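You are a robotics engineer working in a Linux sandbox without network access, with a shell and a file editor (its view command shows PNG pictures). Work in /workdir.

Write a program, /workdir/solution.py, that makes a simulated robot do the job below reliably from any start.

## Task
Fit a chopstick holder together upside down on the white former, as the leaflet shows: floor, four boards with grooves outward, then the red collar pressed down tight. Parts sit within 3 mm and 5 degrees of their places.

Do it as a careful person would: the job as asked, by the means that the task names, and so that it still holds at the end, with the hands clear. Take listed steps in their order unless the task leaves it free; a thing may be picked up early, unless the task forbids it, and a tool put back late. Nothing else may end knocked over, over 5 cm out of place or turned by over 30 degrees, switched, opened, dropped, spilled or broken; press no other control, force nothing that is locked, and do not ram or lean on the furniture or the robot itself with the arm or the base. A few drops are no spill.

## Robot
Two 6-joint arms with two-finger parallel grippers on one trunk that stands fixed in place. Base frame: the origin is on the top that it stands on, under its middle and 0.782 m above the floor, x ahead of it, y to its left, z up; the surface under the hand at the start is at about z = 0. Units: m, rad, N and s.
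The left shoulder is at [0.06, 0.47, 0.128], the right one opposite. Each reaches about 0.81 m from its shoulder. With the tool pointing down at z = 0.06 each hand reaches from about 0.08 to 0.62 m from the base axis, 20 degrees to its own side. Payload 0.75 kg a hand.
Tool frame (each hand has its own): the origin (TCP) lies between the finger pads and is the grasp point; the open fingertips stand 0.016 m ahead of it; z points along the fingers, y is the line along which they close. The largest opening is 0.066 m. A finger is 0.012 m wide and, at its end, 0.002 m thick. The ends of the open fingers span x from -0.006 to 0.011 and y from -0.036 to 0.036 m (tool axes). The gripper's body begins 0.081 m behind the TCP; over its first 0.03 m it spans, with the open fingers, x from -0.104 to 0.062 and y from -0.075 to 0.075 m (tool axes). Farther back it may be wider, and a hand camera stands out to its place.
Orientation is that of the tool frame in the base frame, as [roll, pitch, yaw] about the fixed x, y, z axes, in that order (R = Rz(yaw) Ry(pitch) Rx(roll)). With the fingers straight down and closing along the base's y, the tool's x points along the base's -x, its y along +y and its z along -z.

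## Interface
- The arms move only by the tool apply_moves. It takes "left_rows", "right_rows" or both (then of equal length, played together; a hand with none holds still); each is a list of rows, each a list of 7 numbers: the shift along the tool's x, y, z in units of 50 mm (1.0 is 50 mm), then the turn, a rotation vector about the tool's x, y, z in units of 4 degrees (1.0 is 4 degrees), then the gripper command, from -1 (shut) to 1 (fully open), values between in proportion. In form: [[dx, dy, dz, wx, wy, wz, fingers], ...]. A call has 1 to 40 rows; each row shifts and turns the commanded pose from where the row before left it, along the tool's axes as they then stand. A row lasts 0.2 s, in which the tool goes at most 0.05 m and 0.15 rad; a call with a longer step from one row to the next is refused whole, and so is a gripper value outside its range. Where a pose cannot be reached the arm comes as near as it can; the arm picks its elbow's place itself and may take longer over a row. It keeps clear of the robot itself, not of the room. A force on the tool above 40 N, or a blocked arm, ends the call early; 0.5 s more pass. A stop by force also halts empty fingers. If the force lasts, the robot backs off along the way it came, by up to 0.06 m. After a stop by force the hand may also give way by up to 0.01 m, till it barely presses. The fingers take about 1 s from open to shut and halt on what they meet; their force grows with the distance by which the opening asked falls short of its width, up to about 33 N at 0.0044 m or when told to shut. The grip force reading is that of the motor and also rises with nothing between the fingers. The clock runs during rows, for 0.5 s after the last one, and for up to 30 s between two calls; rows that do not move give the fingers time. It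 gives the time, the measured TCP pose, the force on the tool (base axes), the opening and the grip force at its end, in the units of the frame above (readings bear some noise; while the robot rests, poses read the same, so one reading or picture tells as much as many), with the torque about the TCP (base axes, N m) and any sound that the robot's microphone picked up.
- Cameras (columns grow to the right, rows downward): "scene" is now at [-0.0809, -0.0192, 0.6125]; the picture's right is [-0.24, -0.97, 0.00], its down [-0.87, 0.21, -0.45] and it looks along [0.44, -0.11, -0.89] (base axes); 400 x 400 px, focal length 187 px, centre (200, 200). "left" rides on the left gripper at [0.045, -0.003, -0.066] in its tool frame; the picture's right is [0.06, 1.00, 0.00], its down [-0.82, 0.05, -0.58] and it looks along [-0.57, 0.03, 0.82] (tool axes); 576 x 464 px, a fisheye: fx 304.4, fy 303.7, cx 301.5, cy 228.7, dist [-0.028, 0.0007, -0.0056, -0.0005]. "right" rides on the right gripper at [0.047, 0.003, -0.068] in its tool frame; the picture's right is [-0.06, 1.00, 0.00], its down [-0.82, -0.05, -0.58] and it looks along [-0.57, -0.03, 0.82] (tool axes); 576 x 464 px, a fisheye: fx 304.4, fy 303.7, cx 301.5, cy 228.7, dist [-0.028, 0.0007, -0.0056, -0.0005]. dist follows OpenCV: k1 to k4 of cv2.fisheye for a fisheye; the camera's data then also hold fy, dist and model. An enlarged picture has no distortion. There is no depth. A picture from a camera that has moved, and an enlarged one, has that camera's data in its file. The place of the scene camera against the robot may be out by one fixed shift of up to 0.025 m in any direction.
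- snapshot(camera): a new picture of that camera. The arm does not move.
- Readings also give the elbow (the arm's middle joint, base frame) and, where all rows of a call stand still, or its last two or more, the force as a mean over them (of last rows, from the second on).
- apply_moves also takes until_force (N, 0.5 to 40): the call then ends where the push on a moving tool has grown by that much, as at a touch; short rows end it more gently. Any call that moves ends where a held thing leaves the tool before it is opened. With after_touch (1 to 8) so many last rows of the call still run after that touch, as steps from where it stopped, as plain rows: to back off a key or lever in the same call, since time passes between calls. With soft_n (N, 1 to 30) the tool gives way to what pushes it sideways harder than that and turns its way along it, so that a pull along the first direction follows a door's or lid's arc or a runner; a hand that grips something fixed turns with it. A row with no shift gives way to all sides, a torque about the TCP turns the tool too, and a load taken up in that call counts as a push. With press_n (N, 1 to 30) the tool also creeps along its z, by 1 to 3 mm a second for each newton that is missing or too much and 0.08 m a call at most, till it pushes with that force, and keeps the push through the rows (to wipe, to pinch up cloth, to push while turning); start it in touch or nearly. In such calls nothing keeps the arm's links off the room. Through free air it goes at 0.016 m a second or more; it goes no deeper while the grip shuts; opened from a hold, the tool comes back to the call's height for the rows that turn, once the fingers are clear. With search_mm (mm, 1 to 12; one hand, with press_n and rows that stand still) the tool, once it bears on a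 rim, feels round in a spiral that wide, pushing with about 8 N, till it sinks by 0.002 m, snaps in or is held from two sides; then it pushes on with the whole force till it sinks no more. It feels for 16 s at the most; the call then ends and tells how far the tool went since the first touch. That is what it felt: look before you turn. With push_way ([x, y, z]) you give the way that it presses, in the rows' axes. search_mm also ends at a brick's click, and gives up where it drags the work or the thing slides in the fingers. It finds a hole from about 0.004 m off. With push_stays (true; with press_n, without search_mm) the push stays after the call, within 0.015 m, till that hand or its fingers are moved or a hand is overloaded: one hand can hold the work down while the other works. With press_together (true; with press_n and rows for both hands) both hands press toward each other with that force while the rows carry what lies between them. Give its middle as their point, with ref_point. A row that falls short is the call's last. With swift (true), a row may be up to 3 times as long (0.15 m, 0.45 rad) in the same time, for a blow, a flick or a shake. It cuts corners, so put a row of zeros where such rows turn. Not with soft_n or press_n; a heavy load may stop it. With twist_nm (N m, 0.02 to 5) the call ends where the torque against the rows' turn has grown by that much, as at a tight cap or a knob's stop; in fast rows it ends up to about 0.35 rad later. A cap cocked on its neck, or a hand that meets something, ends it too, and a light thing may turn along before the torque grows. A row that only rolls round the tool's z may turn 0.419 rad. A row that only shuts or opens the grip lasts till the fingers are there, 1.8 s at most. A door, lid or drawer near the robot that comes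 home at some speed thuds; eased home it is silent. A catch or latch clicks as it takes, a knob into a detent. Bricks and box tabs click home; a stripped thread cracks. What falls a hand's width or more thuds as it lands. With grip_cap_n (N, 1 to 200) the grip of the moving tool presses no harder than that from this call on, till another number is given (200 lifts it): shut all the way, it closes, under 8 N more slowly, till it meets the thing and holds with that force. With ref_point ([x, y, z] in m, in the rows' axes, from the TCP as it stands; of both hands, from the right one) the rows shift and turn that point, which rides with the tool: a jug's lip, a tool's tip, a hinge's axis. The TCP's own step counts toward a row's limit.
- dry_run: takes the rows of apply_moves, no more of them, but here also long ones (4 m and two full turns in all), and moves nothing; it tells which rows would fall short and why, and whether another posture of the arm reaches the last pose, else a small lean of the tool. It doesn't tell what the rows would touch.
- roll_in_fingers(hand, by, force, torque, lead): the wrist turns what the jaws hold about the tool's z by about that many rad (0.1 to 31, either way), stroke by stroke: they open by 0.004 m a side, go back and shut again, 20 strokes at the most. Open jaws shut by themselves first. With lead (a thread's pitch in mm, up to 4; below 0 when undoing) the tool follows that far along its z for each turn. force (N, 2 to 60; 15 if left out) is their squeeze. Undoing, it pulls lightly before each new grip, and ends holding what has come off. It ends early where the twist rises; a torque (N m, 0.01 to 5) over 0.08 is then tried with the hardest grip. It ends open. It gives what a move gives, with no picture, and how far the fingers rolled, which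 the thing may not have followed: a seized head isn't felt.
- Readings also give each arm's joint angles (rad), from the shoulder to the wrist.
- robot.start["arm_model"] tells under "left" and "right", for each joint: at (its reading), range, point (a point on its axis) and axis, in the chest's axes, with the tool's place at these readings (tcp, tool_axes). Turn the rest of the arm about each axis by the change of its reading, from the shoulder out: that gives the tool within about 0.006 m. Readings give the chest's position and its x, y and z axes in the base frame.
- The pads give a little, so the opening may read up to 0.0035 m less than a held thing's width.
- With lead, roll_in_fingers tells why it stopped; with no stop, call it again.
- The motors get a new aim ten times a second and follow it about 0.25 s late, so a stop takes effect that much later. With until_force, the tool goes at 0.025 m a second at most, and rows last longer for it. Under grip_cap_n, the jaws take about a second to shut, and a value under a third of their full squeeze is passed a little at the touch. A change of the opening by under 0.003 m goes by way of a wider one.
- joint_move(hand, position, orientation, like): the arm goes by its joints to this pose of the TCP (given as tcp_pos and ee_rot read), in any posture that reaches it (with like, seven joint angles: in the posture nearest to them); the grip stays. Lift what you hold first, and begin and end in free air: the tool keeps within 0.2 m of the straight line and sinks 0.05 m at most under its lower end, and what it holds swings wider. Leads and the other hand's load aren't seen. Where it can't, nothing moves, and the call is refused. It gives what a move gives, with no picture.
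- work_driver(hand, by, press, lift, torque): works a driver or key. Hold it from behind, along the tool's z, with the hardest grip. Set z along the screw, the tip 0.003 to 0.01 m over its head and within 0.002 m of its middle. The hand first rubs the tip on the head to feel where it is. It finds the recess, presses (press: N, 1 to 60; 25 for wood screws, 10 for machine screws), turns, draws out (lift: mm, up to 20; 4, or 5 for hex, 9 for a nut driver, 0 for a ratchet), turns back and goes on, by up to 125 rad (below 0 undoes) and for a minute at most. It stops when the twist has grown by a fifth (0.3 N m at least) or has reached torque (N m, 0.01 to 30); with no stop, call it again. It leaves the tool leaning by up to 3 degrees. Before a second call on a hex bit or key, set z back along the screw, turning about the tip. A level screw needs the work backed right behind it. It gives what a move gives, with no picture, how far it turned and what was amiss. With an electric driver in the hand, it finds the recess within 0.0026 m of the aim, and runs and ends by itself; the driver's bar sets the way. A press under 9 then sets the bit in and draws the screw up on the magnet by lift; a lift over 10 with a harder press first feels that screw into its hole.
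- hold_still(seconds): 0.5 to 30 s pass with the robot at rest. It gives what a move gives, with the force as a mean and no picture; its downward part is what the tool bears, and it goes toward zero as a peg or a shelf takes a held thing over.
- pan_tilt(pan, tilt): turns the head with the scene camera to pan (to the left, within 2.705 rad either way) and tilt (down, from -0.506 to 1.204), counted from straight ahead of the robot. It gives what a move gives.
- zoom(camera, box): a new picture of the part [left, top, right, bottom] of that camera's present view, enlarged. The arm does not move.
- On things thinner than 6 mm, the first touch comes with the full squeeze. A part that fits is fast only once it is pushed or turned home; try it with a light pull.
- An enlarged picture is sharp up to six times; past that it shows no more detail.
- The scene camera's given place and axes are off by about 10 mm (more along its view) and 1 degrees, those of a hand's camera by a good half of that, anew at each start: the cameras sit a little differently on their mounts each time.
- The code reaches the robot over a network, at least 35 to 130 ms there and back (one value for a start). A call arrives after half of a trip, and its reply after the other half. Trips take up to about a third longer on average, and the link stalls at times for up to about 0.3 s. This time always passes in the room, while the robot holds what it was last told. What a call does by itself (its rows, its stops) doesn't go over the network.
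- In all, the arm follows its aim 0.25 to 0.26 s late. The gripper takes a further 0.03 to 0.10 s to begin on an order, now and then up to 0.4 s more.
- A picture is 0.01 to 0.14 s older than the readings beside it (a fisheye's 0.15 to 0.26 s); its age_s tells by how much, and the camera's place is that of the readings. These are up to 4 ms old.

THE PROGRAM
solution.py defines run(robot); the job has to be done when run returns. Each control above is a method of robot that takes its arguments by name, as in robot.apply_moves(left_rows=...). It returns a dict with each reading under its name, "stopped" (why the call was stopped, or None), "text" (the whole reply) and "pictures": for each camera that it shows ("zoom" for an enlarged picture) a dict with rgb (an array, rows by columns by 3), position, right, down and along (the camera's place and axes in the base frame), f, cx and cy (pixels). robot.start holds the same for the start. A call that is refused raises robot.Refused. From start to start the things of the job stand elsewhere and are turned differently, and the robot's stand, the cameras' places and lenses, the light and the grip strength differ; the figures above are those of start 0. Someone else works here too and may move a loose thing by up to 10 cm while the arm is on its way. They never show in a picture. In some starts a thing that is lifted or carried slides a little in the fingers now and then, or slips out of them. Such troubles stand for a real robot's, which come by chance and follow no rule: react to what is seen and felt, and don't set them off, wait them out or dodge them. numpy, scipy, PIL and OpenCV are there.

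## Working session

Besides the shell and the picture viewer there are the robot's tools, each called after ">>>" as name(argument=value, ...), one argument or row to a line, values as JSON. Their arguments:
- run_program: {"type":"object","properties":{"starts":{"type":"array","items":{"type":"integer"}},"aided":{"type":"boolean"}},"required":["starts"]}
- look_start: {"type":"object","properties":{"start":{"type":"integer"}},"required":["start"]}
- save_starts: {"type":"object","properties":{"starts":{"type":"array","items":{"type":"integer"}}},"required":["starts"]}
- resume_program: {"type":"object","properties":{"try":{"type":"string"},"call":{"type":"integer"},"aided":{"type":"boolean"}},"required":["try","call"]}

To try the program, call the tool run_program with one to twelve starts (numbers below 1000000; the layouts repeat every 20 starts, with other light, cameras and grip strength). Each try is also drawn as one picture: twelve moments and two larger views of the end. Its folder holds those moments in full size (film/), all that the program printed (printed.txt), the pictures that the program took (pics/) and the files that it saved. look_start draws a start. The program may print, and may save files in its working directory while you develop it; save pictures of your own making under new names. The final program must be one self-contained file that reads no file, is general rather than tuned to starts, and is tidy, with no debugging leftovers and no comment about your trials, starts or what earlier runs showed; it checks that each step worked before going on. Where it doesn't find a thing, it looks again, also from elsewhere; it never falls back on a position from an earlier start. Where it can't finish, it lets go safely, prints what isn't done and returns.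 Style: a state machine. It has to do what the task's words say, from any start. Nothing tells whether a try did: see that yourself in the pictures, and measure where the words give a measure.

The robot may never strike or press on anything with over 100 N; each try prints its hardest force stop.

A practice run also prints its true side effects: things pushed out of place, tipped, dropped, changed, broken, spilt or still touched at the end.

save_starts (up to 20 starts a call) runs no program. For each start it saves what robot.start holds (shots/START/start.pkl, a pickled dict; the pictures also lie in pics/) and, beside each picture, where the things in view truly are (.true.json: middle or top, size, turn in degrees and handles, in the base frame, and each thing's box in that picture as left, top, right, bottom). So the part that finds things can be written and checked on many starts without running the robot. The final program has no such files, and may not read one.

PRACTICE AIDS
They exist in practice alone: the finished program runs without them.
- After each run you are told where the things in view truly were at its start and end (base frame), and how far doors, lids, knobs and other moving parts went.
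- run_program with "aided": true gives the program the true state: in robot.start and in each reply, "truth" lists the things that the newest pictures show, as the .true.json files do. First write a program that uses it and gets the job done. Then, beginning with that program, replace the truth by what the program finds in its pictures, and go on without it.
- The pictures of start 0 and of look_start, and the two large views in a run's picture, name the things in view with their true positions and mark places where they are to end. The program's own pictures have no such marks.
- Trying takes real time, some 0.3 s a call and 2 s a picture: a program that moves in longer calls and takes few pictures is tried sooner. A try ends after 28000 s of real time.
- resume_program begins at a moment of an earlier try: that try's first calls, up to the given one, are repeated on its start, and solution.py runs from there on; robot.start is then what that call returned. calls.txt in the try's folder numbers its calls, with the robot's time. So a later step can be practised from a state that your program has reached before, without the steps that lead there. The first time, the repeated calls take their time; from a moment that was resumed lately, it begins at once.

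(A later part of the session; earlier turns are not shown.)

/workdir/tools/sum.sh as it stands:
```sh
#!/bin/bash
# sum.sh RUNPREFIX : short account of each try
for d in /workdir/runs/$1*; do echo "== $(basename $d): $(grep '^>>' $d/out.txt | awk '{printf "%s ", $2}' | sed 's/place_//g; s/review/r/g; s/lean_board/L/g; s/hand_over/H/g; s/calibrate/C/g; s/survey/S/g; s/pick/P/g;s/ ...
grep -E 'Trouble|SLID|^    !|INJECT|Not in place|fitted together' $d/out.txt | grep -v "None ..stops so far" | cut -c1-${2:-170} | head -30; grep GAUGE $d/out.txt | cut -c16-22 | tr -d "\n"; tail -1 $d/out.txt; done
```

```bash
cd /workdir; ls; ls runs | tail -15; bash tools/sum.sh 042 160 | head -120
```

```text
__pycache__
dev
pics
runs
shots
solution.py
src
start0
tools
036_start617
036_start618
036_start619
042_start612
042_start720
042_start721
042_start722
042_start726
042_start744
042_start750
042_start753
042_start755
042_start777
042_start786
042_start797
== 042_start612: C S P floor r P board r L r P H board r L r P H board r L r L r P H board r L r P collar r G press r G finish 
   SLID WIDE pic 63 [ 2.56 -1.98 -0.03] [ 0.06 -1.85 -0.04] tips now [-4.7  -0.15 73.78]
The holder is fitted together.
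 71.13  70.52 cpu 50 s, 117 pictures
== 042_start720: C S P floor r P board r P H board r L r P H board r L r L r P H board r L r P collar r G press r G finish 
   SLID NARROW pic 41 [0.06 0.02 2.96] [ 0.03 -0.06 -0.05] tips now [ 2.39 -0.   97.61]
   SLID NARROW pic 56 [-0.15 -0.05  6.84] [0.1  0.38 0.05] tips now [  0.87  -0.01 105.4 ]
   SLID WIDE pic 65 [-0.15  0.02  4.43] [ 0.16  0.03 -0.29] tips now [-4.76  0.03 75.12]
   SLID WIDE pic 81 [-0.11  0.09  5.87] [ 0.37 -0.03 -0.35] tips now [-5.23  0.05 77.8 ]
   SLID COLLAR pic 98 [-0.67 -0.04 -0.17] [ 0.24 -4.14 -0.04] tips now [61.73 -0.05  1.39]
The holder is fitted together.
 72.13  71.05 cpu 52 s, 121 pictures
== 042_start721: C S P floor REC r S P floor r S P board r S P H board r L r L r S P H board r S P H board r L r S P collar REC r S P REC r S P REC r S P REC r S P push_free REC r S P push_free REC r S P collar r G press r G finish 
    ! call 78 right None ['heard: thud']
   SLID FLOOR pic 35 [-4.06 -0.57 38.25] [-0.69 -1.65 -0.21] tips now [-6.58 -0.69 37.  ]
   SLID FLOOR pic 36 [-0.62  0.16 11.55] [-0.2  -0.75 -0.03] tips now [-7.2  -0.53 48.55]
   SLID FLOOR pic 37 [-1.23 -0.55 11.06] [ 0.02 -0.51 -0.28] tips now [-8.43 -1.08 59.61]
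   SLID FLOOR pic 38 [-0.78 -0.46 11.3 ] [ 0.15 -0.45 -0.19] tips now [-9.21 -1.53 70.91]
   SLID FLOOR pic 39 [-1.28  0.18 11.33] [-0.07 -0.38 -0.08] tips now [-10.49  -1.35  82.25]
   SLID FLOOR pic 40 [ 5.44  0.2  11.64] [ 0.18 -3.55 -0.42] tips now [-5.05 -1.15 93.89]
Trouble in PLACE_FLOOR: the part would not line up with its place
   SLID COLLAR pic 198 [ 2.97 -0.35 15.69] [-2.81 -4.29  1.15] tips now [64.39 -0.26 18.63]
   SLID COLLAR pic 199 [ 4.97 -0.05 -6.48] [ 2.82 26.61 -2.93] tips now [69.36 -0.32 12.15]
Trouble in PLACE_COLLAR: the part is not where it was in the fingers
    ! call 597 right at [250.0 -526.3 56.1 | 118.6 116.9 42.7] ["right hand out of reach, approached as far as the arm can: row 1 (row 1: the arm would meet the
Trouble in PICK: the right arm fell short
    ! call 628 right at [250.3 -526.7 55.8 | 118.7 116.9 42.5] ["right hand out of reach, approached as far as the arm can: row 1 (row 1: the arm would meet the
Trouble in PICK: the right arm fell short
    ! call 661 right at [253.2 -526.0 53.7 | 118.0 117.0 42.9] ["right hand out of reach, approached as far as the arm can: row 2 (row 2: the arm would meet the
Trouble in PICK: the right arm fell short
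Trouble in PUSH_FREE: the collar could not be gripped and was pushed aside
Trouble in PUSH_FREE: the collar could not be gripped and was pushed aside
   SLID COLLAR pic 265 [-1.01  0.13 -0.46] [ 0.09 -4.69  0.42] tips now [58.76  0.13  1.26]
The holder is fitted together.
 71.10  70.60 cpu 150 s, 289 pictures
== 042_start722: C S P floor REC floor r P board r L r P H board r L r P H board r L r P H board r L r L r L r P collar REC r S P collar r G press r G finish 
Trouble in PLACE_FLOOR: the floor's hole is not over the pin
   SLID NARROW pic 47 [-0.25  0.16  5.43] [ 0.25  0.5  -0.06] tips now [ 2.74  0.07 99.51]
   SLID NARROW pic 56 [ 0.23 -0.4  -0.53] [0.09 3.24 0.21] tips now [-5.45  0.05 71.35]
   SLID WIDE pic 77 [ 0.01 -0.1   3.77] [-0.04  0.22  0.08] tips now [  1.1   -0.   107.34]
   SLID COLLAR pic 104 [-6.05  1.01 45.83] [ 0.58  0.   -1.01] tips now [55.56  1.67 49.88]
    ! call 395 right at [246.7 -342.4 77.7 | -135.6 -118.1 -1.4] ["right joints allow a turn about the tool's z of: [0.698, -5.236]", 'stopped in row 1 (right h
Trouble in PLACE_COLLAR: stopped in row 1 (right hand): the held thing left the tool; the commanded pose is now the measured one
The holder is fitted together.
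 71.45  70.76 cpu 66 s, 142 pictures
== 042_start726: C S P floor r P board r P H board r L r P H board r L r L r P H board r L r L r L r L r L r P collar r G finish 
The holder is fitted together.
 70.18 cpu 57 s, 119 pictures
== 042_start744: C S P floor r P REC r S P board r S P H H H board r L r S P H board r L r L r S P H board r L r S P collar r G press r G finish 
   SLID FLOOR pic 36 [0.07 0.03 3.9 ] [-0.04  0.12  0.54] tips now [-1.16 -0.05  2.15]
    ! call 99 right at [432.6 -314.5 164.3 | -0.2 174.2 -0.4] ["right joints allow a turn about the tool's z of: [2.618, -3.491]", 'stopped in row 7 (right hand
Trouble in PICK: stopped in row 7 (right hand): the held thing left the tool; the commanded pose is now the measured one
   SLID NARROW pic 74 [-0.09 -0.    3.51] [ 0.03  0.29 -0.08] tips now [  1.88  -0.04 101.4 ]
   SLID NARROW pic 103 [-0.38  0.42  0.29] [0.12 4.86 0.01] tips now [-5.77  0.06 73.16]
   SLID NARROW pic 120 [-0.14 -0.08  3.71] [-0.15  0.08  0.1 ] tips now [  2.5   -0.04 105.17]
   SLID COLLAR pic 190 [-0.82 -0.21  0.23] [ 0.   -3.36 -0.36] tips now [60.15  0.31  2.87]
The holder is fitted together.
 71.36  70.69 cpu 94 s, 213 pictures
== 042_start750: C S P floor r P board r P H board r L r P H board r L r P H board r L r P collar r G press r G finish 
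   SLID NARROW pic 58 [ 0.18 -0.46  3.08] [0.39 0.21 0.22] tips now [  1.87  -0.07 109.3 ]
The holder is fitted together.
 72.13  71.20 cpu 50 s, 125 pictures
== 042_start753: C S P floor r P board r L r P H board r L r P H board r L r P H board r L r L r P collar r G press r G finish 
The holder is fitted together.
 71.50  71.01 cpu 55 s, 126 pictures
== 042_start755: C S P floor r P board r L r P H board r L r P H board r L r P H board r L r P REC r P S P collar r G press r G finish 
Trouble in PICK: the part is not where it was
The holder is fitted together.
 72.16  70.98 cpu 57 s, 137 pictures
== 042_start777: C S P floor r P board r L r P H board r L r P H board r L r L r L r P H board REC r L r S P REC r S P REC r S P REC r S P push_free REC r S P push_free REC r S P push_free REC r S P push_free REC r S P push_free finish 
   SLID WIDE pic 75 [-0.27 -0.03  4.26] [ 0.08  0.11 -0.03] tips now [  0.7   -0.01 103.62]
    ! call 350 right at [255.1 -170.6 166.4 | 26.6 -168.7 2.4] ["right joints allow a turn about the tool's z of: [2.269, -3.665]", 'stopped in row 25 (right ha
Trouble in PLACE_BOARD: stopped in row 25 (right hand): the held thing left the tool; the commanded pose is now the measured one
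    ! call 414 right at [361.9 -244.7 35.8 | -158.8 7.3 38.9] ["right joints allow a turn about the tool's z of: [5.76, -0.175]", 'stops so far: 1, the hardest 
Trouble in PICK: stopped in row 2 (right hand): the force on the tool passed its limit at 40 N (the readings are from after the stop); the commanded pose is now
    ! call 459 right at [369.8 -245.4 32.8 | -6.3 -150.7 -22.7] ["right joints allow a turn about the tool's z of: [2.618, -3.316]", 'stops so far: 2, the harde
Trouble in PICK: stopped in row 2 (right hand): the force on the tool passed its limit at 41 N (the readings are from after the stop); the commanded pose is now
    ! call 495 right at [364.8 -243.8 34.8 | -163.2 10.4 14.7] ["right joints allow a turn about the tool's z of: [5.76, -0.349]", 'stops so far: 3, the hardest
Trouble in PICK: stopped in row 2 (right hand): the force on the tool passed its limit at 47 N (the readings are from after the stop); the commanded pose is now
Trouble in PUSH_FREE: no hand can get at the far wide board
Trouble in PUSH_FREE: no hand can get at the far wide board
Trouble in PUSH_FREE: no hand can get at the far wide board
Trouble in PUSH_FREE: no hand can get at the far wide board
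Trouble in PUSH_FREE: no hand can get at the far wide board
Not in place: far wide board, collar.
cpu 303 s, 218 pictures
== 042_start786: C S P floor r P board r L r P H board r L r P H board r P H board r L r L r L r P collar r G press r G finish 
   SLID NARROW pic 56 [-0.02  0.04  6.86] [ 0.06 -0.16  0.16] tips now [-6.86 -0.01 81.03]
   SLID COLLAR pic 105 [-0.78 -0.08  0.03] [ 0.18 -5.15 -0.56] tips now [60.84 -0.09  2.52]
The holder is fitted together.
 71.10  71.04 cpu 56 s, 126 pictures
== 042_start797: C S P floor r P board r L r P H board r L r P H board r L r L r P H board r L r L r L r L r L r P collar r G press r G finish 
The holder is fitted together.
 71.75  70.70 cpu 59 s, 136 pictures
```

```bash
cd /workdir; wc -l src/*.py; cat src/70_job.py
```

```text
   87 src/10_math.py
  368 src/30_vision.py
  124 src/40_shapes.py
  354 src/50_arm.py
  134 src/60_parts.py
  846 src/70_job.py
 1913 total


# ---------------------------------------------------------------- the job

PARKED = {"left": shift(0.27, 0.40, 0.27) @ DOWN, "right": shift(0.30, -0.50, 0.27) @ DOWN}
BENCH_SPOTS = [(0.29, y, 0.03) for y in (0.13, -0.13, -0.37)]  # the head's pictures of these cover the bench
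SEARCH_SPOTS = [np.array([x, y]) for y in (-0.07, -0.25, -0.42, 0.1, 0.26) for x in (0.42, 0.24)]
CALIBRATION_VIEWS = {  # distance from the former; yaw, lean and side lean of the tool in degrees
    "right": [(0.13, 0, 0, 0), (0.11, 90, 10, 0), (0.11, 180, 0, 0), (0.13, 0, 30, 0), (0.13, 0, 0, 35),
              (0.11, -90, 0, 0)],
    "left": [(0.20, -70, 45, 0), (0.23, -90, 55, 0), (0.22, 0, 10, -50), (0.25, 135, -62, 0)]}
HAND_OVER_STAGES = [shift(x, y, z) @ turn("z", yaw * DEG) @ turn("y", lean * DEG)
                    for z, lean in ((0.055, 0), (0.1, 0), (0.15, 0), (0.13, -30))
                    for yaw in (140, 165, 115, 90) for x, y in ((0.21, 0), (0.21, -0.04), (0.25, 0))]
VIEWING_WAYS = [UP] + [(turn("z", k * 60 * DEG) @ turn("y", 28 * DEG))[:3, 2] for k in range(6)]
REVIEW_EYES = [(0, 0, 0.268), (-0.02, -0.03, 0.26), (-0.025, 0.012, 0.26)]
MOST_TROUBLES = 20
MOST_STATES = 200
PRESS_FORCES = (9, 12, 16, 22, 28)  # the most, in N, for each press on the collar


class State(Enum):
    CALIBRATE = auto()
    SURVEY = auto()
    PICK = auto()
    PUSH_FREE = auto()
    HAND_OVER = auto()
    PLACE_FLOOR = auto()
    PLACE_BOARD = auto()
    PLACE_COLLAR = auto()
    REVIEW = auto()
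    LEAN_BOARD = auto()
    GAUGE_COLLAR = auto()
    PRESS_COLLAR = auto()
    RECOVER = auto()
    FINISH = auto()


class Job:
    """Each state is the method of its name, which returns the next state or raises Trouble."""

    def __init__(self, robot):
        self.rig = Rig(robot)
        self.left, self.right = self.arms = [self.rig.arms[hand] for hand in HANDS]
        self.faults = (Trouble, robot.Refused)
        self.steps = leaflet_steps()
        self.floor, *self.boards, self.collar = self.steps
        self.former = self.former_seen = None
        self.calibrated = set()
        self.loose, self.stands, self.failed, self.doubted = [], [], [], []
        self.first_views = self.last_views = None
        self.dropped, self.lost_at = False, SEARCH_SPOTS[0]
        self.retries = 0

    def run(self):
        state, troubles = State.CALIBRATE, 0
        for _ in range(MOST_STATES):
            if state is State.FINISH or troubles > MOST_TROUBLES:
                break
            try:
                state = getattr(self, state.name.lower())()
            except self.faults as trouble:
                print(f"Trouble in {state.name}: {trouble}")
                state, troubles = State.RECOVER, troubles + getattr(trouble, "weight", 1)
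        self.finish()

    # ------------------------------------------------------------ what is known

    @property
    def step(self):
        """The first place on the former that is still empty."""
        return next((step for step in self.steps if step.seen is None), None)

    def other(self, arm):
        return self.left if arm is self.right else self.right

    def found(self, kind):
        return [part for part in self.loose if part.kind is kind]

    def assembly(self, former=None, but=None):
        """The former and the parts on it, as (shape, pose)."""
        former = self.former if former is None else former
        return [(FORMER, former)] + [(step.kind.shape, former @ step.seen) for step in self.steps
                                     if step.seen is not None and step is not but]

    def obstacles(self, but=None):
        loose = [(part.kind.shape, part.pose) for part in self.loose if part is not but]
        return self.assembly() + self.stands + loose

    # ------------------------------------------------------------ looking

    def park(self, *arms):
        for arm in arms:
            if arm.off(PARKED[arm.name], HAND.points) > 0.03:
                arm.travel(PARKED[arm.name])

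    def hand_view(self, arm, points, margin=0.1):
        return self.rig.mask_fingers(self.rig.look(arm.name, points, margin))

    def view_from(self, arm, eye, points):
        """A picture of the points from this place, between the open fingers; None if out of reach."""
        way = (eye - points.mean(0)) / norm(eye - points.mean(0))
        camera = shift(*eye) @ turn("y", np.arctan2(way[0], way[2])) @ turn("x", -np.arcsin(way[1]))
        tool = turn("y", 20 * DEG) @ DOWN @ shift(*-self.rig.calibration.mount(arm.name)[:3, 3])
        yaw = 0 if self.former is None else yaw_of(self.former)
        goals = [camera @ turn("z", yaw + k * np.pi / 2) @ tool for k in range(4)]
        goals = [goal for goal in goals if arm.reaches(goal) and apart(arm.raised(goal), goal) < 5 * MM
                 and HAND.gap(goal, self.rig.body) > 55 * MM]
        if not goals:
            return None
        self.park(self.other(arm))
        arm.fingers = WIDEST
        arm.travel(min(goals, key=lambda goal: abs(arm.joints_for(goal) - arm.joints)[5]))
        return self.hand_view(arm, points, 0.03)

    def close_view(self, spot, way):
        """A picture of a place on the bench from this direction, by the nearer hand that can take it."""
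        eye = spot + way * (0.265 - spot[2]) / way[2]
        views = (self.view_from(arm, eye, spot + square(115, 0)) for arm in self.arms[::1 if spot[1] > 0 else -1])
        return next(filter(None, views), None)

    def views_from_above(self):
        """The hands' pictures of the whole bench, one by one, beginning where a part was last seen."""
        spots = sorted(SEARCH_SPOTS + [self.lost_at], key=lambda spot: norm(spot - self.lost_at))
        return filter(None, (self.close_view(np.r_[spot, 0.02], UP) for spot in spots))

    def find_former(self):
        """Look for the former with the head, then with the hands."""
        self.park(*self.arms)
        by_head = (self.rig.look("scene", BENCH_SPOTS[k], 0.31) for k in (1, 2, 0))
        for view in chain(by_head, self.views_from_above()):
            for T in view.scan(FORMER, np.eye(4), np.arange(-45, 45, 10) * DEG):
                parts = self.assembly(T)[1:]
                fit = view.find(FORMER, T, spread(6, [1, 1, 6]), parts)
                if fit.support > 0.75:
                    close = self.rig.look("scene", apply(fit.pose, FORMER.points), 0.04)
                    finer = close.find(FORMER, fit.pose, spread(4 if view.camera == "scene" else 15, 1.5), parts)
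                    fit = finer if finer.support > 0.65 else fit
                    if self.former is None or apart(fit.pose, self.former) > 4 * MM:
                        self.former = shift(*fit.pose[:2, 3]) @ turn("z", yaw_of(fit.pose))
                    return fit
        raise Trouble("the former is not to be seen")

    @staticmethod
    def is_framed_in_red(fit):
        """Whether a floor has the collar's red all round it, as the one drawn on the leaflet has."""
        def redness(half):
            corners = square(half, 4)
            outline = np.concatenate([np.linspace(a, b, 3, endpoint=False) for a, b in ring(corners)])
            red, green, _ = fit.view.colours(apply(fit.pose, outline)).T + 10
            return red / green

        return np.median(np.max([redness(half) for half in (28, 33, 38)], axis=0)) > 1.4 * np.median(redness(15))

    def looks_like(self, kind, fit):
        """Whether the colours inside the outline suit this kind of part."""
        if kind is COLLAR_KIND:
            red, green, _ = np.median(fit.view.colours(apply(fit.pose, square(39, 18))), axis=0)
            return red > 1.55 * green
        if kind is FLOOR_KIND:
            face = fit.view.colours(apply(fit.pose, np.r_[circle(9, 4), circle(17, 4)])).mean(1)
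            hole = fit.view.colours(apply(fit.pose, circle(2, 4))).mean(1)
            tone = np.median(face)
            return (np.mean(np.abs(face - tone) < 0.15 * tone) > 0.8 and np.abs(hole - tone).max() > 0.2 * tone
                    and not self.is_framed_in_red(fit))
        red, green, blue = fit.view.colours(apply(fit.pose, block([0], (-15, 0, 15), (48, 66, 84, 100)))).T
        return np.mean((red > 1.4 * blue) & (green > 1.1 * blue)) > 0.6

    @staticmethod
    def right_way_round(kind, fit, others):
        """The fitted pose with its z up or, for a board, the grooves on the side where the picture has them."""
        T, half_turn = fit.pose, turn("z", np.pi)
        if not kind.is_board:
            return T if T[2, 2] > 0 else T @ shift(z=2 * kind.shape.middle[2]) @ turn("x", np.pi)
        toward, away = T, T @ half_turn
        if apply(inv(T), fit.view.pose[:3, 3])[0] < 0:
            toward, away = fit.view.find(kind.shape, away, spread(3, 2), others).pose, T
        return toward if fit.view.shows_lines(kind.shape, toward, others) else away

    def is_taken(self, shape, T):
        """Whether something known is in the way of a part with this pose."""
        middle = apply(T, shape.middle)
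        return any(norm(apply(P, other.middle) - middle) < (8 if COLLAR in (shape, other) else 20) * MM
                   for other, P in self.obstacles() if other not in (FORMER, RACK, PEDESTAL))

    def is_scenery(self, shape, T):
        """Whether something was dropped, but the head sees this place as it was at first."""
        points = apply(T, shape.middle + 0.8 * (shape.points[::5] - shape.middle))
        unchanged = np.zeros(len(points), bool)
        for first, last in zip(self.first_views, self.last_views):
            change = np.abs(np.log(first.colours(points) / last.colours(points))).max(1)
            unchanged |= first.free(first.project(points)) & (change < 0.08)
        for other, P in self.obstacles():
            unchanged &= ~other.hides(apply(inv(P), points), (inv(P) @ self.last_views[0].pose)[:3, 3])
        return self.dropped and unchanged.mean() > 0.8

    def note(self, kind, fit):
        """Keep a fit as a loose part if its colours suit and no other kind of board suits the picture better."""
        rival = {NARROW: WIDE, WIDE: NARROW}.get(kind.shape)
        if self.is_taken(kind.shape, fit.pose) or not self.looks_like(kind, fit):
            return False
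        if rival and fit.view.find(rival, fit.pose, spread(5, 3), self.obstacles()).support > fit.support:
            return False
        T = self.right_way_round(kind, fit, self.obstacles())
        odd = tilt_of(T) > 8 * DEG or abs(T[2, 3] - kind.rest[2, 3]) > 10 * MM
        self.loose.append(Loose(kind, T, odd))
        if not odd and apart(T, self.former) > 0.08:
            self.stands = [(stand, P) for stand, P in self.stands if apart(P, T) > 0.02] + kind.stands_at(T)
        return True

    def search_trays(self, kind, view):
        """Note the parts of this kind that the head's picture shows resting in the usual way."""
        shape = kind.shape
        sigma = spread([5, 5, 2], [4, 4, 7] if kind is COLLAR_KIND else [1, 1, 7])
        yaws = np.arange(0, 360 / kind.symmetry, 9 if kind is COLLAR_KIND else 15) * DEG
        guesses = view.scan(shape, kind.rest, yaws, 10)
        if kind.is_board:
            guesses += [T @ turn("z", np.pi) for T in guesses]
        guesses += [T for stand, T in self.stands if stand in kind.stands]
        fits = [view.find(shape, T, sigma, kind.stands_at(T)) for T in guesses if not self.is_taken(shape, T)]
        for fit in sorted(fits, key=lambda fit: -fit.support):
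            if (fit.support > 0.62 and not self.is_taken(shape, fit.pose) and self.looks_like(kind, fit)
                    and not any(apart(fit.pose, T) < 0.02 for T in self.doubted)):
                close = self.rig.look("scene", apply(fit.pose, shape.points), 0.03)
                fit = close.find(shape, fit.pose, spread(2, 2), self.obstacles() + kind.stands_at(fit.pose))
                if fit.support > (0.76 if kind.is_board else 0.66):
                    self.note(kind, fit)

    def likely_fits(self, kind, views):
        """Where these pictures may show such a part, in any posture, likeliest first."""
        shape, rated = kind.shape, []
        guesses = [(worth, T, view) for view in views for worth, T in view.sweep(shape)]
        for worth, T, view in sorted(guesses, key=lambda guess: -guess[0])[:50]:
            fit = view.find(shape, T, spread(6, 9), self.obstacles())
            if (fit.shown > 0.3 and fit.support > 0.6 and self.looks_like(kind, fit)
                    and not self.is_taken(shape, fit.pose) and not self.is_scenery(shape, fit.pose)):
                rated.append((worth * fit.support ** 2, fit))
        return [fit for _, fit in sorted(rated, key=lambda entry: -entry[0])]

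    def confirm(self, kind, fits):
        """Note the part if a second picture, from another side, agrees with the first on one of these fits."""
        shape, first, others = kind.shape, fits[0].view, self.obstacles()
        spot, face = apply(fits[0].pose, shape.middle), fits[0].pose[:3, shape.thin_axis]
        toward_first = (first.pose[:3, 3] - spot) / norm(first.pose[:3, 3] - spot)
        ways = sorted((way for way in VIEWING_WAYS if way @ toward_first < np.cos(17 * DEG)),
                      key=lambda way: -abs(way @ face))
        for view in islice(filter(None, (self.close_view(spot, way) for way in ways)), 2):
            seconds = [view.find(shape, fit.pose, spread(9, 8), others) for fit in fits[:8]]
            for fit in sorted(seconds, key=lambda fit: -fit.support):
                again = first.find(shape, fit.pose, spread(2.5, 1), others)
                rests = (-6 * MM < apply(fit.pose, shape.points)[:, 2].min() < 30 * MM
                         or abs(shape.gap(fit.pose, self.assembly())) < 4 * MM)
                agree = again.support > max(0.6, 1.54 - fit.support) and min(fit.shown, again.shown) > 0.25
                if fit.support > 0.72 and rests and agree and self.note(kind, fit):
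                    return True
        return False

    def search_bench(self, kind):
        """Look for a part in any posture: where the head sees new edges, then from above all over."""
        for view, first in zip(self.last_views, self.first_views):
            if self.dropped:
                view.ignore_edges_of(first)
        for views in chain([self.last_views], ([view] for view in self.views_from_above())):
            fits = self.likely_fits(kind, views)
            for _ in views:
                middles = [apply(fit.pose, kind.shape.middle) for fit in fits]
                near = [fit for fit, middle in zip(fits, middles) if norm(middle - middles[0]) < 0.05]
                if near and self.confirm(kind, near):
                    return
                fits = [fit for fit in fits if fit not in near]

    def sight(self, arm, shape, T, sigma, others):
        fit = self.hand_view(arm, apply(T, shape.points)).find(shape, T, sigma, others)
< truncated lines 281-557 >
...old, T = way
            tool, patience = T @ hold.tool, 1 if part.odd else 2
            same = sum(alike(tool, tried) for tried in self.failed)
            similar = sum(apart(tool, tried) < 0.03 and abs(tool[:3, 1] @ tried[:3, 1]) > 0.9
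                          for tried in self.failed)
            return same // patience, similar // patience, part.kind.holds.index(hold), T[0, 3]

        part, hold, T = min(ways, key=rank)
        arm, others = self.rig.arms[hold.hand], self.obstacles(part)
        self.failed.append(T @ hold.tool)
        self.park(self.other(arm))
        part.pose, self.lost_at = T, T[:2, 3]
        self.doubted.append(T)
        as_expected = self.hover(arm, part, hold, others)
        self.doubted = []
        if not as_expected:
            return State.PICK
        self.take(arm, part, hold, others)
        self.loose.remove(part)
        self.failed, self.retries = [], 0
        arm.rise(0.045, 8 * MM)
        self.measure_load(arm)
        return self.next_for_load(arm)

    def push_free(self):
        """Tip or slide a part that no hand can grip toward open space, with shut fingertips."""
        part = max(self.found(self.step.kind), key=lambda part: part.odd)
        push = max(self.ways_to_push(part), key=lambda push: push[0], default=None)
        if not push:
            raise Trouble(f"no hand can get at the {self.step.name}", weight=4)
        _, arm, begin, end = push
        self.failed = []
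        self.park(self.other(arm))
        arm.grip(0.5 * MM)
        arm.travel(shift(z=0.025) @ begin)
        arm.settle(shift(z=0.025) @ begin)
        arm.move(begin, end, step=4 * MM)
        raise Trouble(f"the {self.step.name} could not be gripped and was pushed aside")

    def hand_over(self):
        """Pass a board that cannot be placed as it is held to the other hand."""
        giver, taker = self.arms if self.left.load else self.arms[::-1]
        kind = self.step.kind
        for _ in range(3):
            held = replace(giver.load.hold, tool=inv(giver.load.in_hand))
            stage, hold = self.exchange(kind, held, self.obstacles()) or (None, None)
            if not hold and held.can_place:
                return State.PLACE_BOARD
            if not hold:
                self.put_down(giver)
                raise Trouble("there is no room to pass the board on")
            if alike(giver.load_pose, stage) and tilt_of(inv(stage) @ giver.load_pose) < 3 * DEG:
                break
            self.transport(giver, stage)
            self.measure_load(giver)
        part = Loose(kind, giver.load_pose, not hold.can_place)
        others = [(finger_shape(giver.opening), giver.pose)]
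        if not self.hover(taker, part, hold, others):
            raise Trouble("the board's grooves are on its other side")
        self.take(taker, part, hold, others)
        self.withdraw(giver)
        self.measure_load(taker)
        if taker is self.left and self.retries:
            self.retries = 0
            return State.REVIEW
        return self.next_for_load(taker)

    def place_floor(self):
        arm, step = self.right, self.step
        arm.travel(arm.holding(self.former @ shift(z=0.03) @ step.seat))
        former = self.align(arm, shift(z=0.009) @ step.seat, [(0, 0, 0)])
        fingertips = apply(inv(arm.load.in_hand), finger_shape(0).pieces[0])[:, 2].min()
        arm.carry(former @ shift(z=max(0, 0.5 * MM - fingertips)) @ step.seat, step=3 * MM)
        seen = inv(self.locate(arm)) @ arm.load_pose
        if norm(seen[:2, 3]) > 1.8 * MM:
            raise Trouble("the floor's hole is not over the pin")
        self.let_go(arm)
        step.seen = step.seat
        return State.REVIEW

    def place_board(self):
        """Carry the board round the former to its side and stand it in the slot."""
        arm, step = self.right, self.step
        held = inv(self.former) @ arm.load_pose
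        begin, end = ((np.arctan2(T[1, 3], T[0, 3]) - np.pi / 4) % (2 * np.pi) + np.pi / 4
                      for T in (held, step.seat))
        begin = np.clip(begin, 80 * DEG, 380 * DEG)
        orbit = [self.former @ beside_former(azimuth, 0.095, 0.05) @ turn("y", -14 * DEG)
                 for azimuth in np.linspace(begin, end, int(abs(begin - end) / 0.22) + 2)]
        place = beside_former(end, 32.7 * MM) @ turn("y", -0.6 * DEG)
        entry = shift(*orbit[0][:3, 3]) @ turn("z", yaw_of(arm.load_pose))
        if norm(held[:2, 3]) > 0.08:
            self.transport(arm, entry)
        arm.carry(entry, *orbit)
        self.measure_load(arm)
        arm.carry(self.former @ place @ shift(0.012, 0, 0.024), step=10 * MM)
        step.seen = self.set_upright(arm, place)
        for board in self.boards:
            board.pushes = 0
        return State.REVIEW

    def place_collar(self):
        """Slide the collar down over the boards; its dipped side first draws in any that stand off."""
        arm, step = self.right, self.collar
        x, y = sum(board.seat[:2, 0] * board.stands_off for board in self.boards)

        def at(offset, z, dip):
            return (shift(x * offset * MM, y * offset * MM, z * MM)
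                    @ from_twist(np.array([0, 0, 0, -y, x, 0]) * dip * DEG) @ pose(step.seat[:3, :3]))

        arm.travel(arm.holding(self.former @ at(0, 158, 0)))
        former = self.align(arm, at(6, 148, 9), [(0, 0, 0)])
        arm.bring(former @ at(6, 135, 9), [(0, 0, 0)])
        arm.carry(former @ at(-1.5, 135, 9), former @ at(-1.5, 128, 4), step=2 * MM)
        for place in (at(-1, 122, 0), at(0, 110, 0), at(0, 85, 0), at(0, 68, 0)):
            arm.carry(former @ place, step=3 * MM)
            former = self.locate(arm)
            seen = inv(former) @ arm.load_pose
            if seen[2, 3] > place[2, 3] + 5 * MM or tilt_of(seen) > 5 * DEG:
                self.put_down(arm)
                raise Trouble("the collar caught on a board")
        arm.carry(former @ shift(z=2 * MM) @ step.seat, step=2 * MM)
        self.let_go(arm)
        step.seen = step.seat
        return State.REVIEW

    def review(self):
        """Look down on the former and see where each part is; that decides what comes next."""
        unseen = [step for step in self.steps
                  if step.seen is not None or step.went_missing or step is self.step and self.dropped]
        if self.floor in unseen and self.boards[0] in unseen:
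            unseen.remove(self.floor)
        for eye in REVIEW_EYES:
            view = self.view_from(self.right, apply(self.former, eye), apply(self.former, square(58, 130)))
            fit = view and view.find(FORMER, self.former, spread([1.2, 1.2, 0.5], [0.2, 0.2, 0.6]),
                                     self.assembly()[1:])
            if not fit or fit.support < 0.45:
                raise Trouble("the former is not where it was")
            self.former_seen = fit.pose if apart(fit.pose, self.former) < 4 * MM else self.former
            unseen = [step for step in unseen if not self.sees_in_place(view, step)]
            if not unseen:
                break
        self.dropped = self.dropped and bool(unseen)
        for step in (step for step in unseen if step.seen is not None):
            step.seen, step.went_missing, step.pushes = None, True, 0
            self.dropped, self.lost_at = True, self.former[:2, 3]
        if self.collar.seen is None and self.board_to_lean():
            return State.LEAN_BOARD
        if self.left.load:
            return State.HAND_OVER
        return State.SURVEY if unseen else State.PICK if self.step else State.GAUGE_COLLAR

    def sees_in_place(self, view, step):
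        """Note the part's pose if the picture shows it in its place, or so that a push gets it there."""
        shape, seat = step.kind.shape, self.former_seen @ step.seat
        others = self.assembly(self.former_seen, but=step)
        if step.kind.is_board:
            fit = best(view.find(shape, seat @ turn("y", lean * DEG), spread([0.4, 1.5, 1], [0.5, 2, 0.7]),
                                 others, (0, 0, 0)) for lean in (0, 3, 9, 15, 21))
        elif step is self.collar:
            fit = best(view.find(shape, shift(z=z * MM) @ seat, spread([0.7, 0.7, 4], 2), others) for z in (0, 10))
        else:
            fit = view.find(shape, seat, spread([0.8, 0.8, 1.5], 3), others)
        miss = to_twist(inv(seat) @ fit.pose)
        limits = spread([3, 3, 20], 8) if step is self.collar else spread(3, [4, 25 if step.kind.is_board else 4, 4])
        red, _, blue = np.median(view.colours(apply(fit.pose, step.kind.top)), axis=0)
        if fit.support < 0.62 or red < 1.2 * blue or (np.abs(miss) > limits).any():
            return False
        step.seen = step.seat @ from_twist(miss)
        return True

    def board_to_lean(self):
        """A board that stands off, wide ones first; one that keeps standing upright is left to the collar."""
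        for board, opposite in zip(self.boards[::-1], (self.boards[k] for k in (2, 3, 0, 1))):
            if board.stands_off and board.pushes < (8 if board.miss[4] > 4.5 * DEG or opposite.stands_off else 3):
                return board
        return None

    def lean_board(self):
        """Push the board against the former with shut fingertips, and leave it slowly."""
        arm, board = self.right, self.board_to_lean()
        board.pushes += 1

        def at(lean):
            edge = apply(self.former_seen @ board.seat @ turn("y", lean), (BOARD_THICKNESS / 2, 0, 0.109))
            return shift(*edge) @ turn("z", yaw_of(self.former @ board.seat)) @ fingers_at((10.2, 0, -8), 0)

        lean = board.miss[4]
        arm.grip(0.5 * MM)
        arm.travel(at(lean + 5 * DEG))
        arm.settle(at(lean + 5 * DEG), within=1 * MM)
        arm.move(*map(at, np.linspace(lean + 2 * DEG, -0.8 * DEG, 4)), step=1 * MM, rest=2)
        arm.move(at(1.3 * DEG), step=0.25 * MM)
        arm.move(at(5 * DEG), step=0.7 * MM)
        arm.move(shift(z=0.04) @ at(8 * DEG))
        return State.REVIEW

    def gauge_collar(self):
        """Measure the collar's height from the side; it is pressed till it is tight."""
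        arm, collar, seen = self.right, self.collar, []
        for azimuth in (250, 270, 290):
            goal = self.former @ turn("z", azimuth * DEG) @ fingers_at((130, 0, 155), 35)
            if not arm.reaches(goal):
                continue
            arm.travel(goal)
            view = self.hand_view(arm, apply(self.former, FORMER.points), 0.03)
            former = view.find(FORMER, self.former, spread(2, [0.4, 0.4, 0.6]), self.assembly()[1:])
            fit = view.find(COLLAR, former.pose @ collar.seat, spread([0.01, 0.01, 4], 1.5),
                            self.assembly(former.pose, but=collar))
            if min(former.support, fit.support) > 0.6:
                seen.append(to_twist(inv(former.pose @ collar.seat) @ fit.pose))
        if not seen:
            raise Trouble("the collar is not to be seen from the side")
        collar.seen = collar.seat @ from_twist(np.median(seen, axis=0))
        tight = collar.miss[2] < (0.5 if collar.pushes else 0) * MM
        return State.FINISH if tight or collar.pushes == len(PRESS_FORCES) else State.PRESS_COLLAR

    def press_collar(self):
        """Straddle the boards and press on both sides of the collar, while the head watches it sink."""
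        arm, collar = self.right, self.collar
        seat, most_force = self.former @ collar.seat, PRESS_FORCES[collar.pushes]
        touch = (self.former @ shift(z=collar.seen[2, 3] + COLLAR_HEIGHT)
                 @ turn("z", (270, 180)[collar.pushes % 2] * DEG) @ fingers_at((0, 0, 0), 0))
        others = self.assembly(but=collar) + [(HAND, shift(z=z) @ touch) for z in (0, 0.02)]
        stroke = max(np.clip(collar.miss[2] - 0.1 * MM, 0.3 * MM, 0.7 * MM), collar.miss[2] - 1 * MM)
        collar.pushes += 1

        def height():
            view = self.rig.look("scene", apply(seat, COLLAR.points), 0.02)
            return apply(view.find(COLLAR, seat, spread([0.01, 0.01, 4], 1.5), others).pose, COLLAR.middle)[2]

        arm.travel(shift(z=0.06) @ touch)
        arm.settle(shift(z=0.06) @ touch)
        arm.move(shift(z=0.016) @ touch, step=6 * MM, rest=8)
        idle, tight = arm.reading("ft_force")[2], height() - stroke
        arm.move(shift(z=0.006) @ touch, step=3 * MM)
        for _ in range(50):
            arm.send([shift(z=-0.8 * MM) @ arm.aim], rest=4)
            if height() < tight or arm.reading("ft_force")[2] - idle > most_force:
                break
        arm.move(shift(z=0.07) @ touch, step=6 * MM)
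        return State.REVIEW

    def recover(self):
        """Find out what the hands still hold, get them into free air, and go on from there."""
        for arm in self.arms:
            if arm.load and arm.opening < arm.load.hold.width - 8 * MM:
                self.lost_at = apply(arm.load_pose, arm.load.shape.middle)[:2]
                arm.load, self.dropped = None, True
        self.retries += 1
        for arm, other in (self.arms, self.arms[::-1]):
            if other.load and apart(arm.pose, other.pose) < 0.12:
                self.withdraw(arm)
        for arm in sorted(self.arms, key=lambda arm: -arm.pose[2, 3]):
            if not arm.load:
                self.park(arm)
                arm.grip(WIDEST)
        if len(self.calibrated) < 2:
            return State.CALIBRATE
        for arm in (arm for arm in self.arms if arm.load):
            if self.retries > (4 if self.step.kind.is_board else 2):
                self.put_down(arm)
                break
            arm.rise(0.03, 5 * MM)
            self.measure_load(arm)
            return State.HAND_OVER if self.step.kind.is_board and self.retries > 1 else self.next_for_load(arm)
        with suppress(Trouble):
            self.find_former()
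        self.loose = []
        return State.REVIEW

    def put_down(self, arm):
        """Put the load back where it was taken; a board that was passed over goes on the ledge."""
        load = arm.load
        self.retries = 0
        place = load.origin
        if arm is self.right and load.shape in (NARROW, WIDE) and tilt_of(place) < 30 * DEG:
            place = self.former @ beside_former(-np.pi / 2, 57 * MM)
        arm.travel(arm.holding(shift(z=0.03) @ place))
        arm.bring(shift(z=0.022) @ place, [(0, 0, 0)])
        arm.carry(place, step=4 * MM)
        self.let_go(arm)

    def finish(self):
        for arm in (self.right, self.left):
            for action in (self.put_down, self.let_go, self.park, self.park):
                try:
                    if arm.load or action == self.park:
                        action(arm)
                except self.faults as trouble:
                    print(f"Trouble while clearing the {arm.name} hand: {trouble}")
        undone = [step.name for step in self.steps if not step.seated]
        print(f"Not in place: {', '.join(undone)}." if undone else "The holder is fitted together.")


def run(robot):
    Job(robot).run()
```

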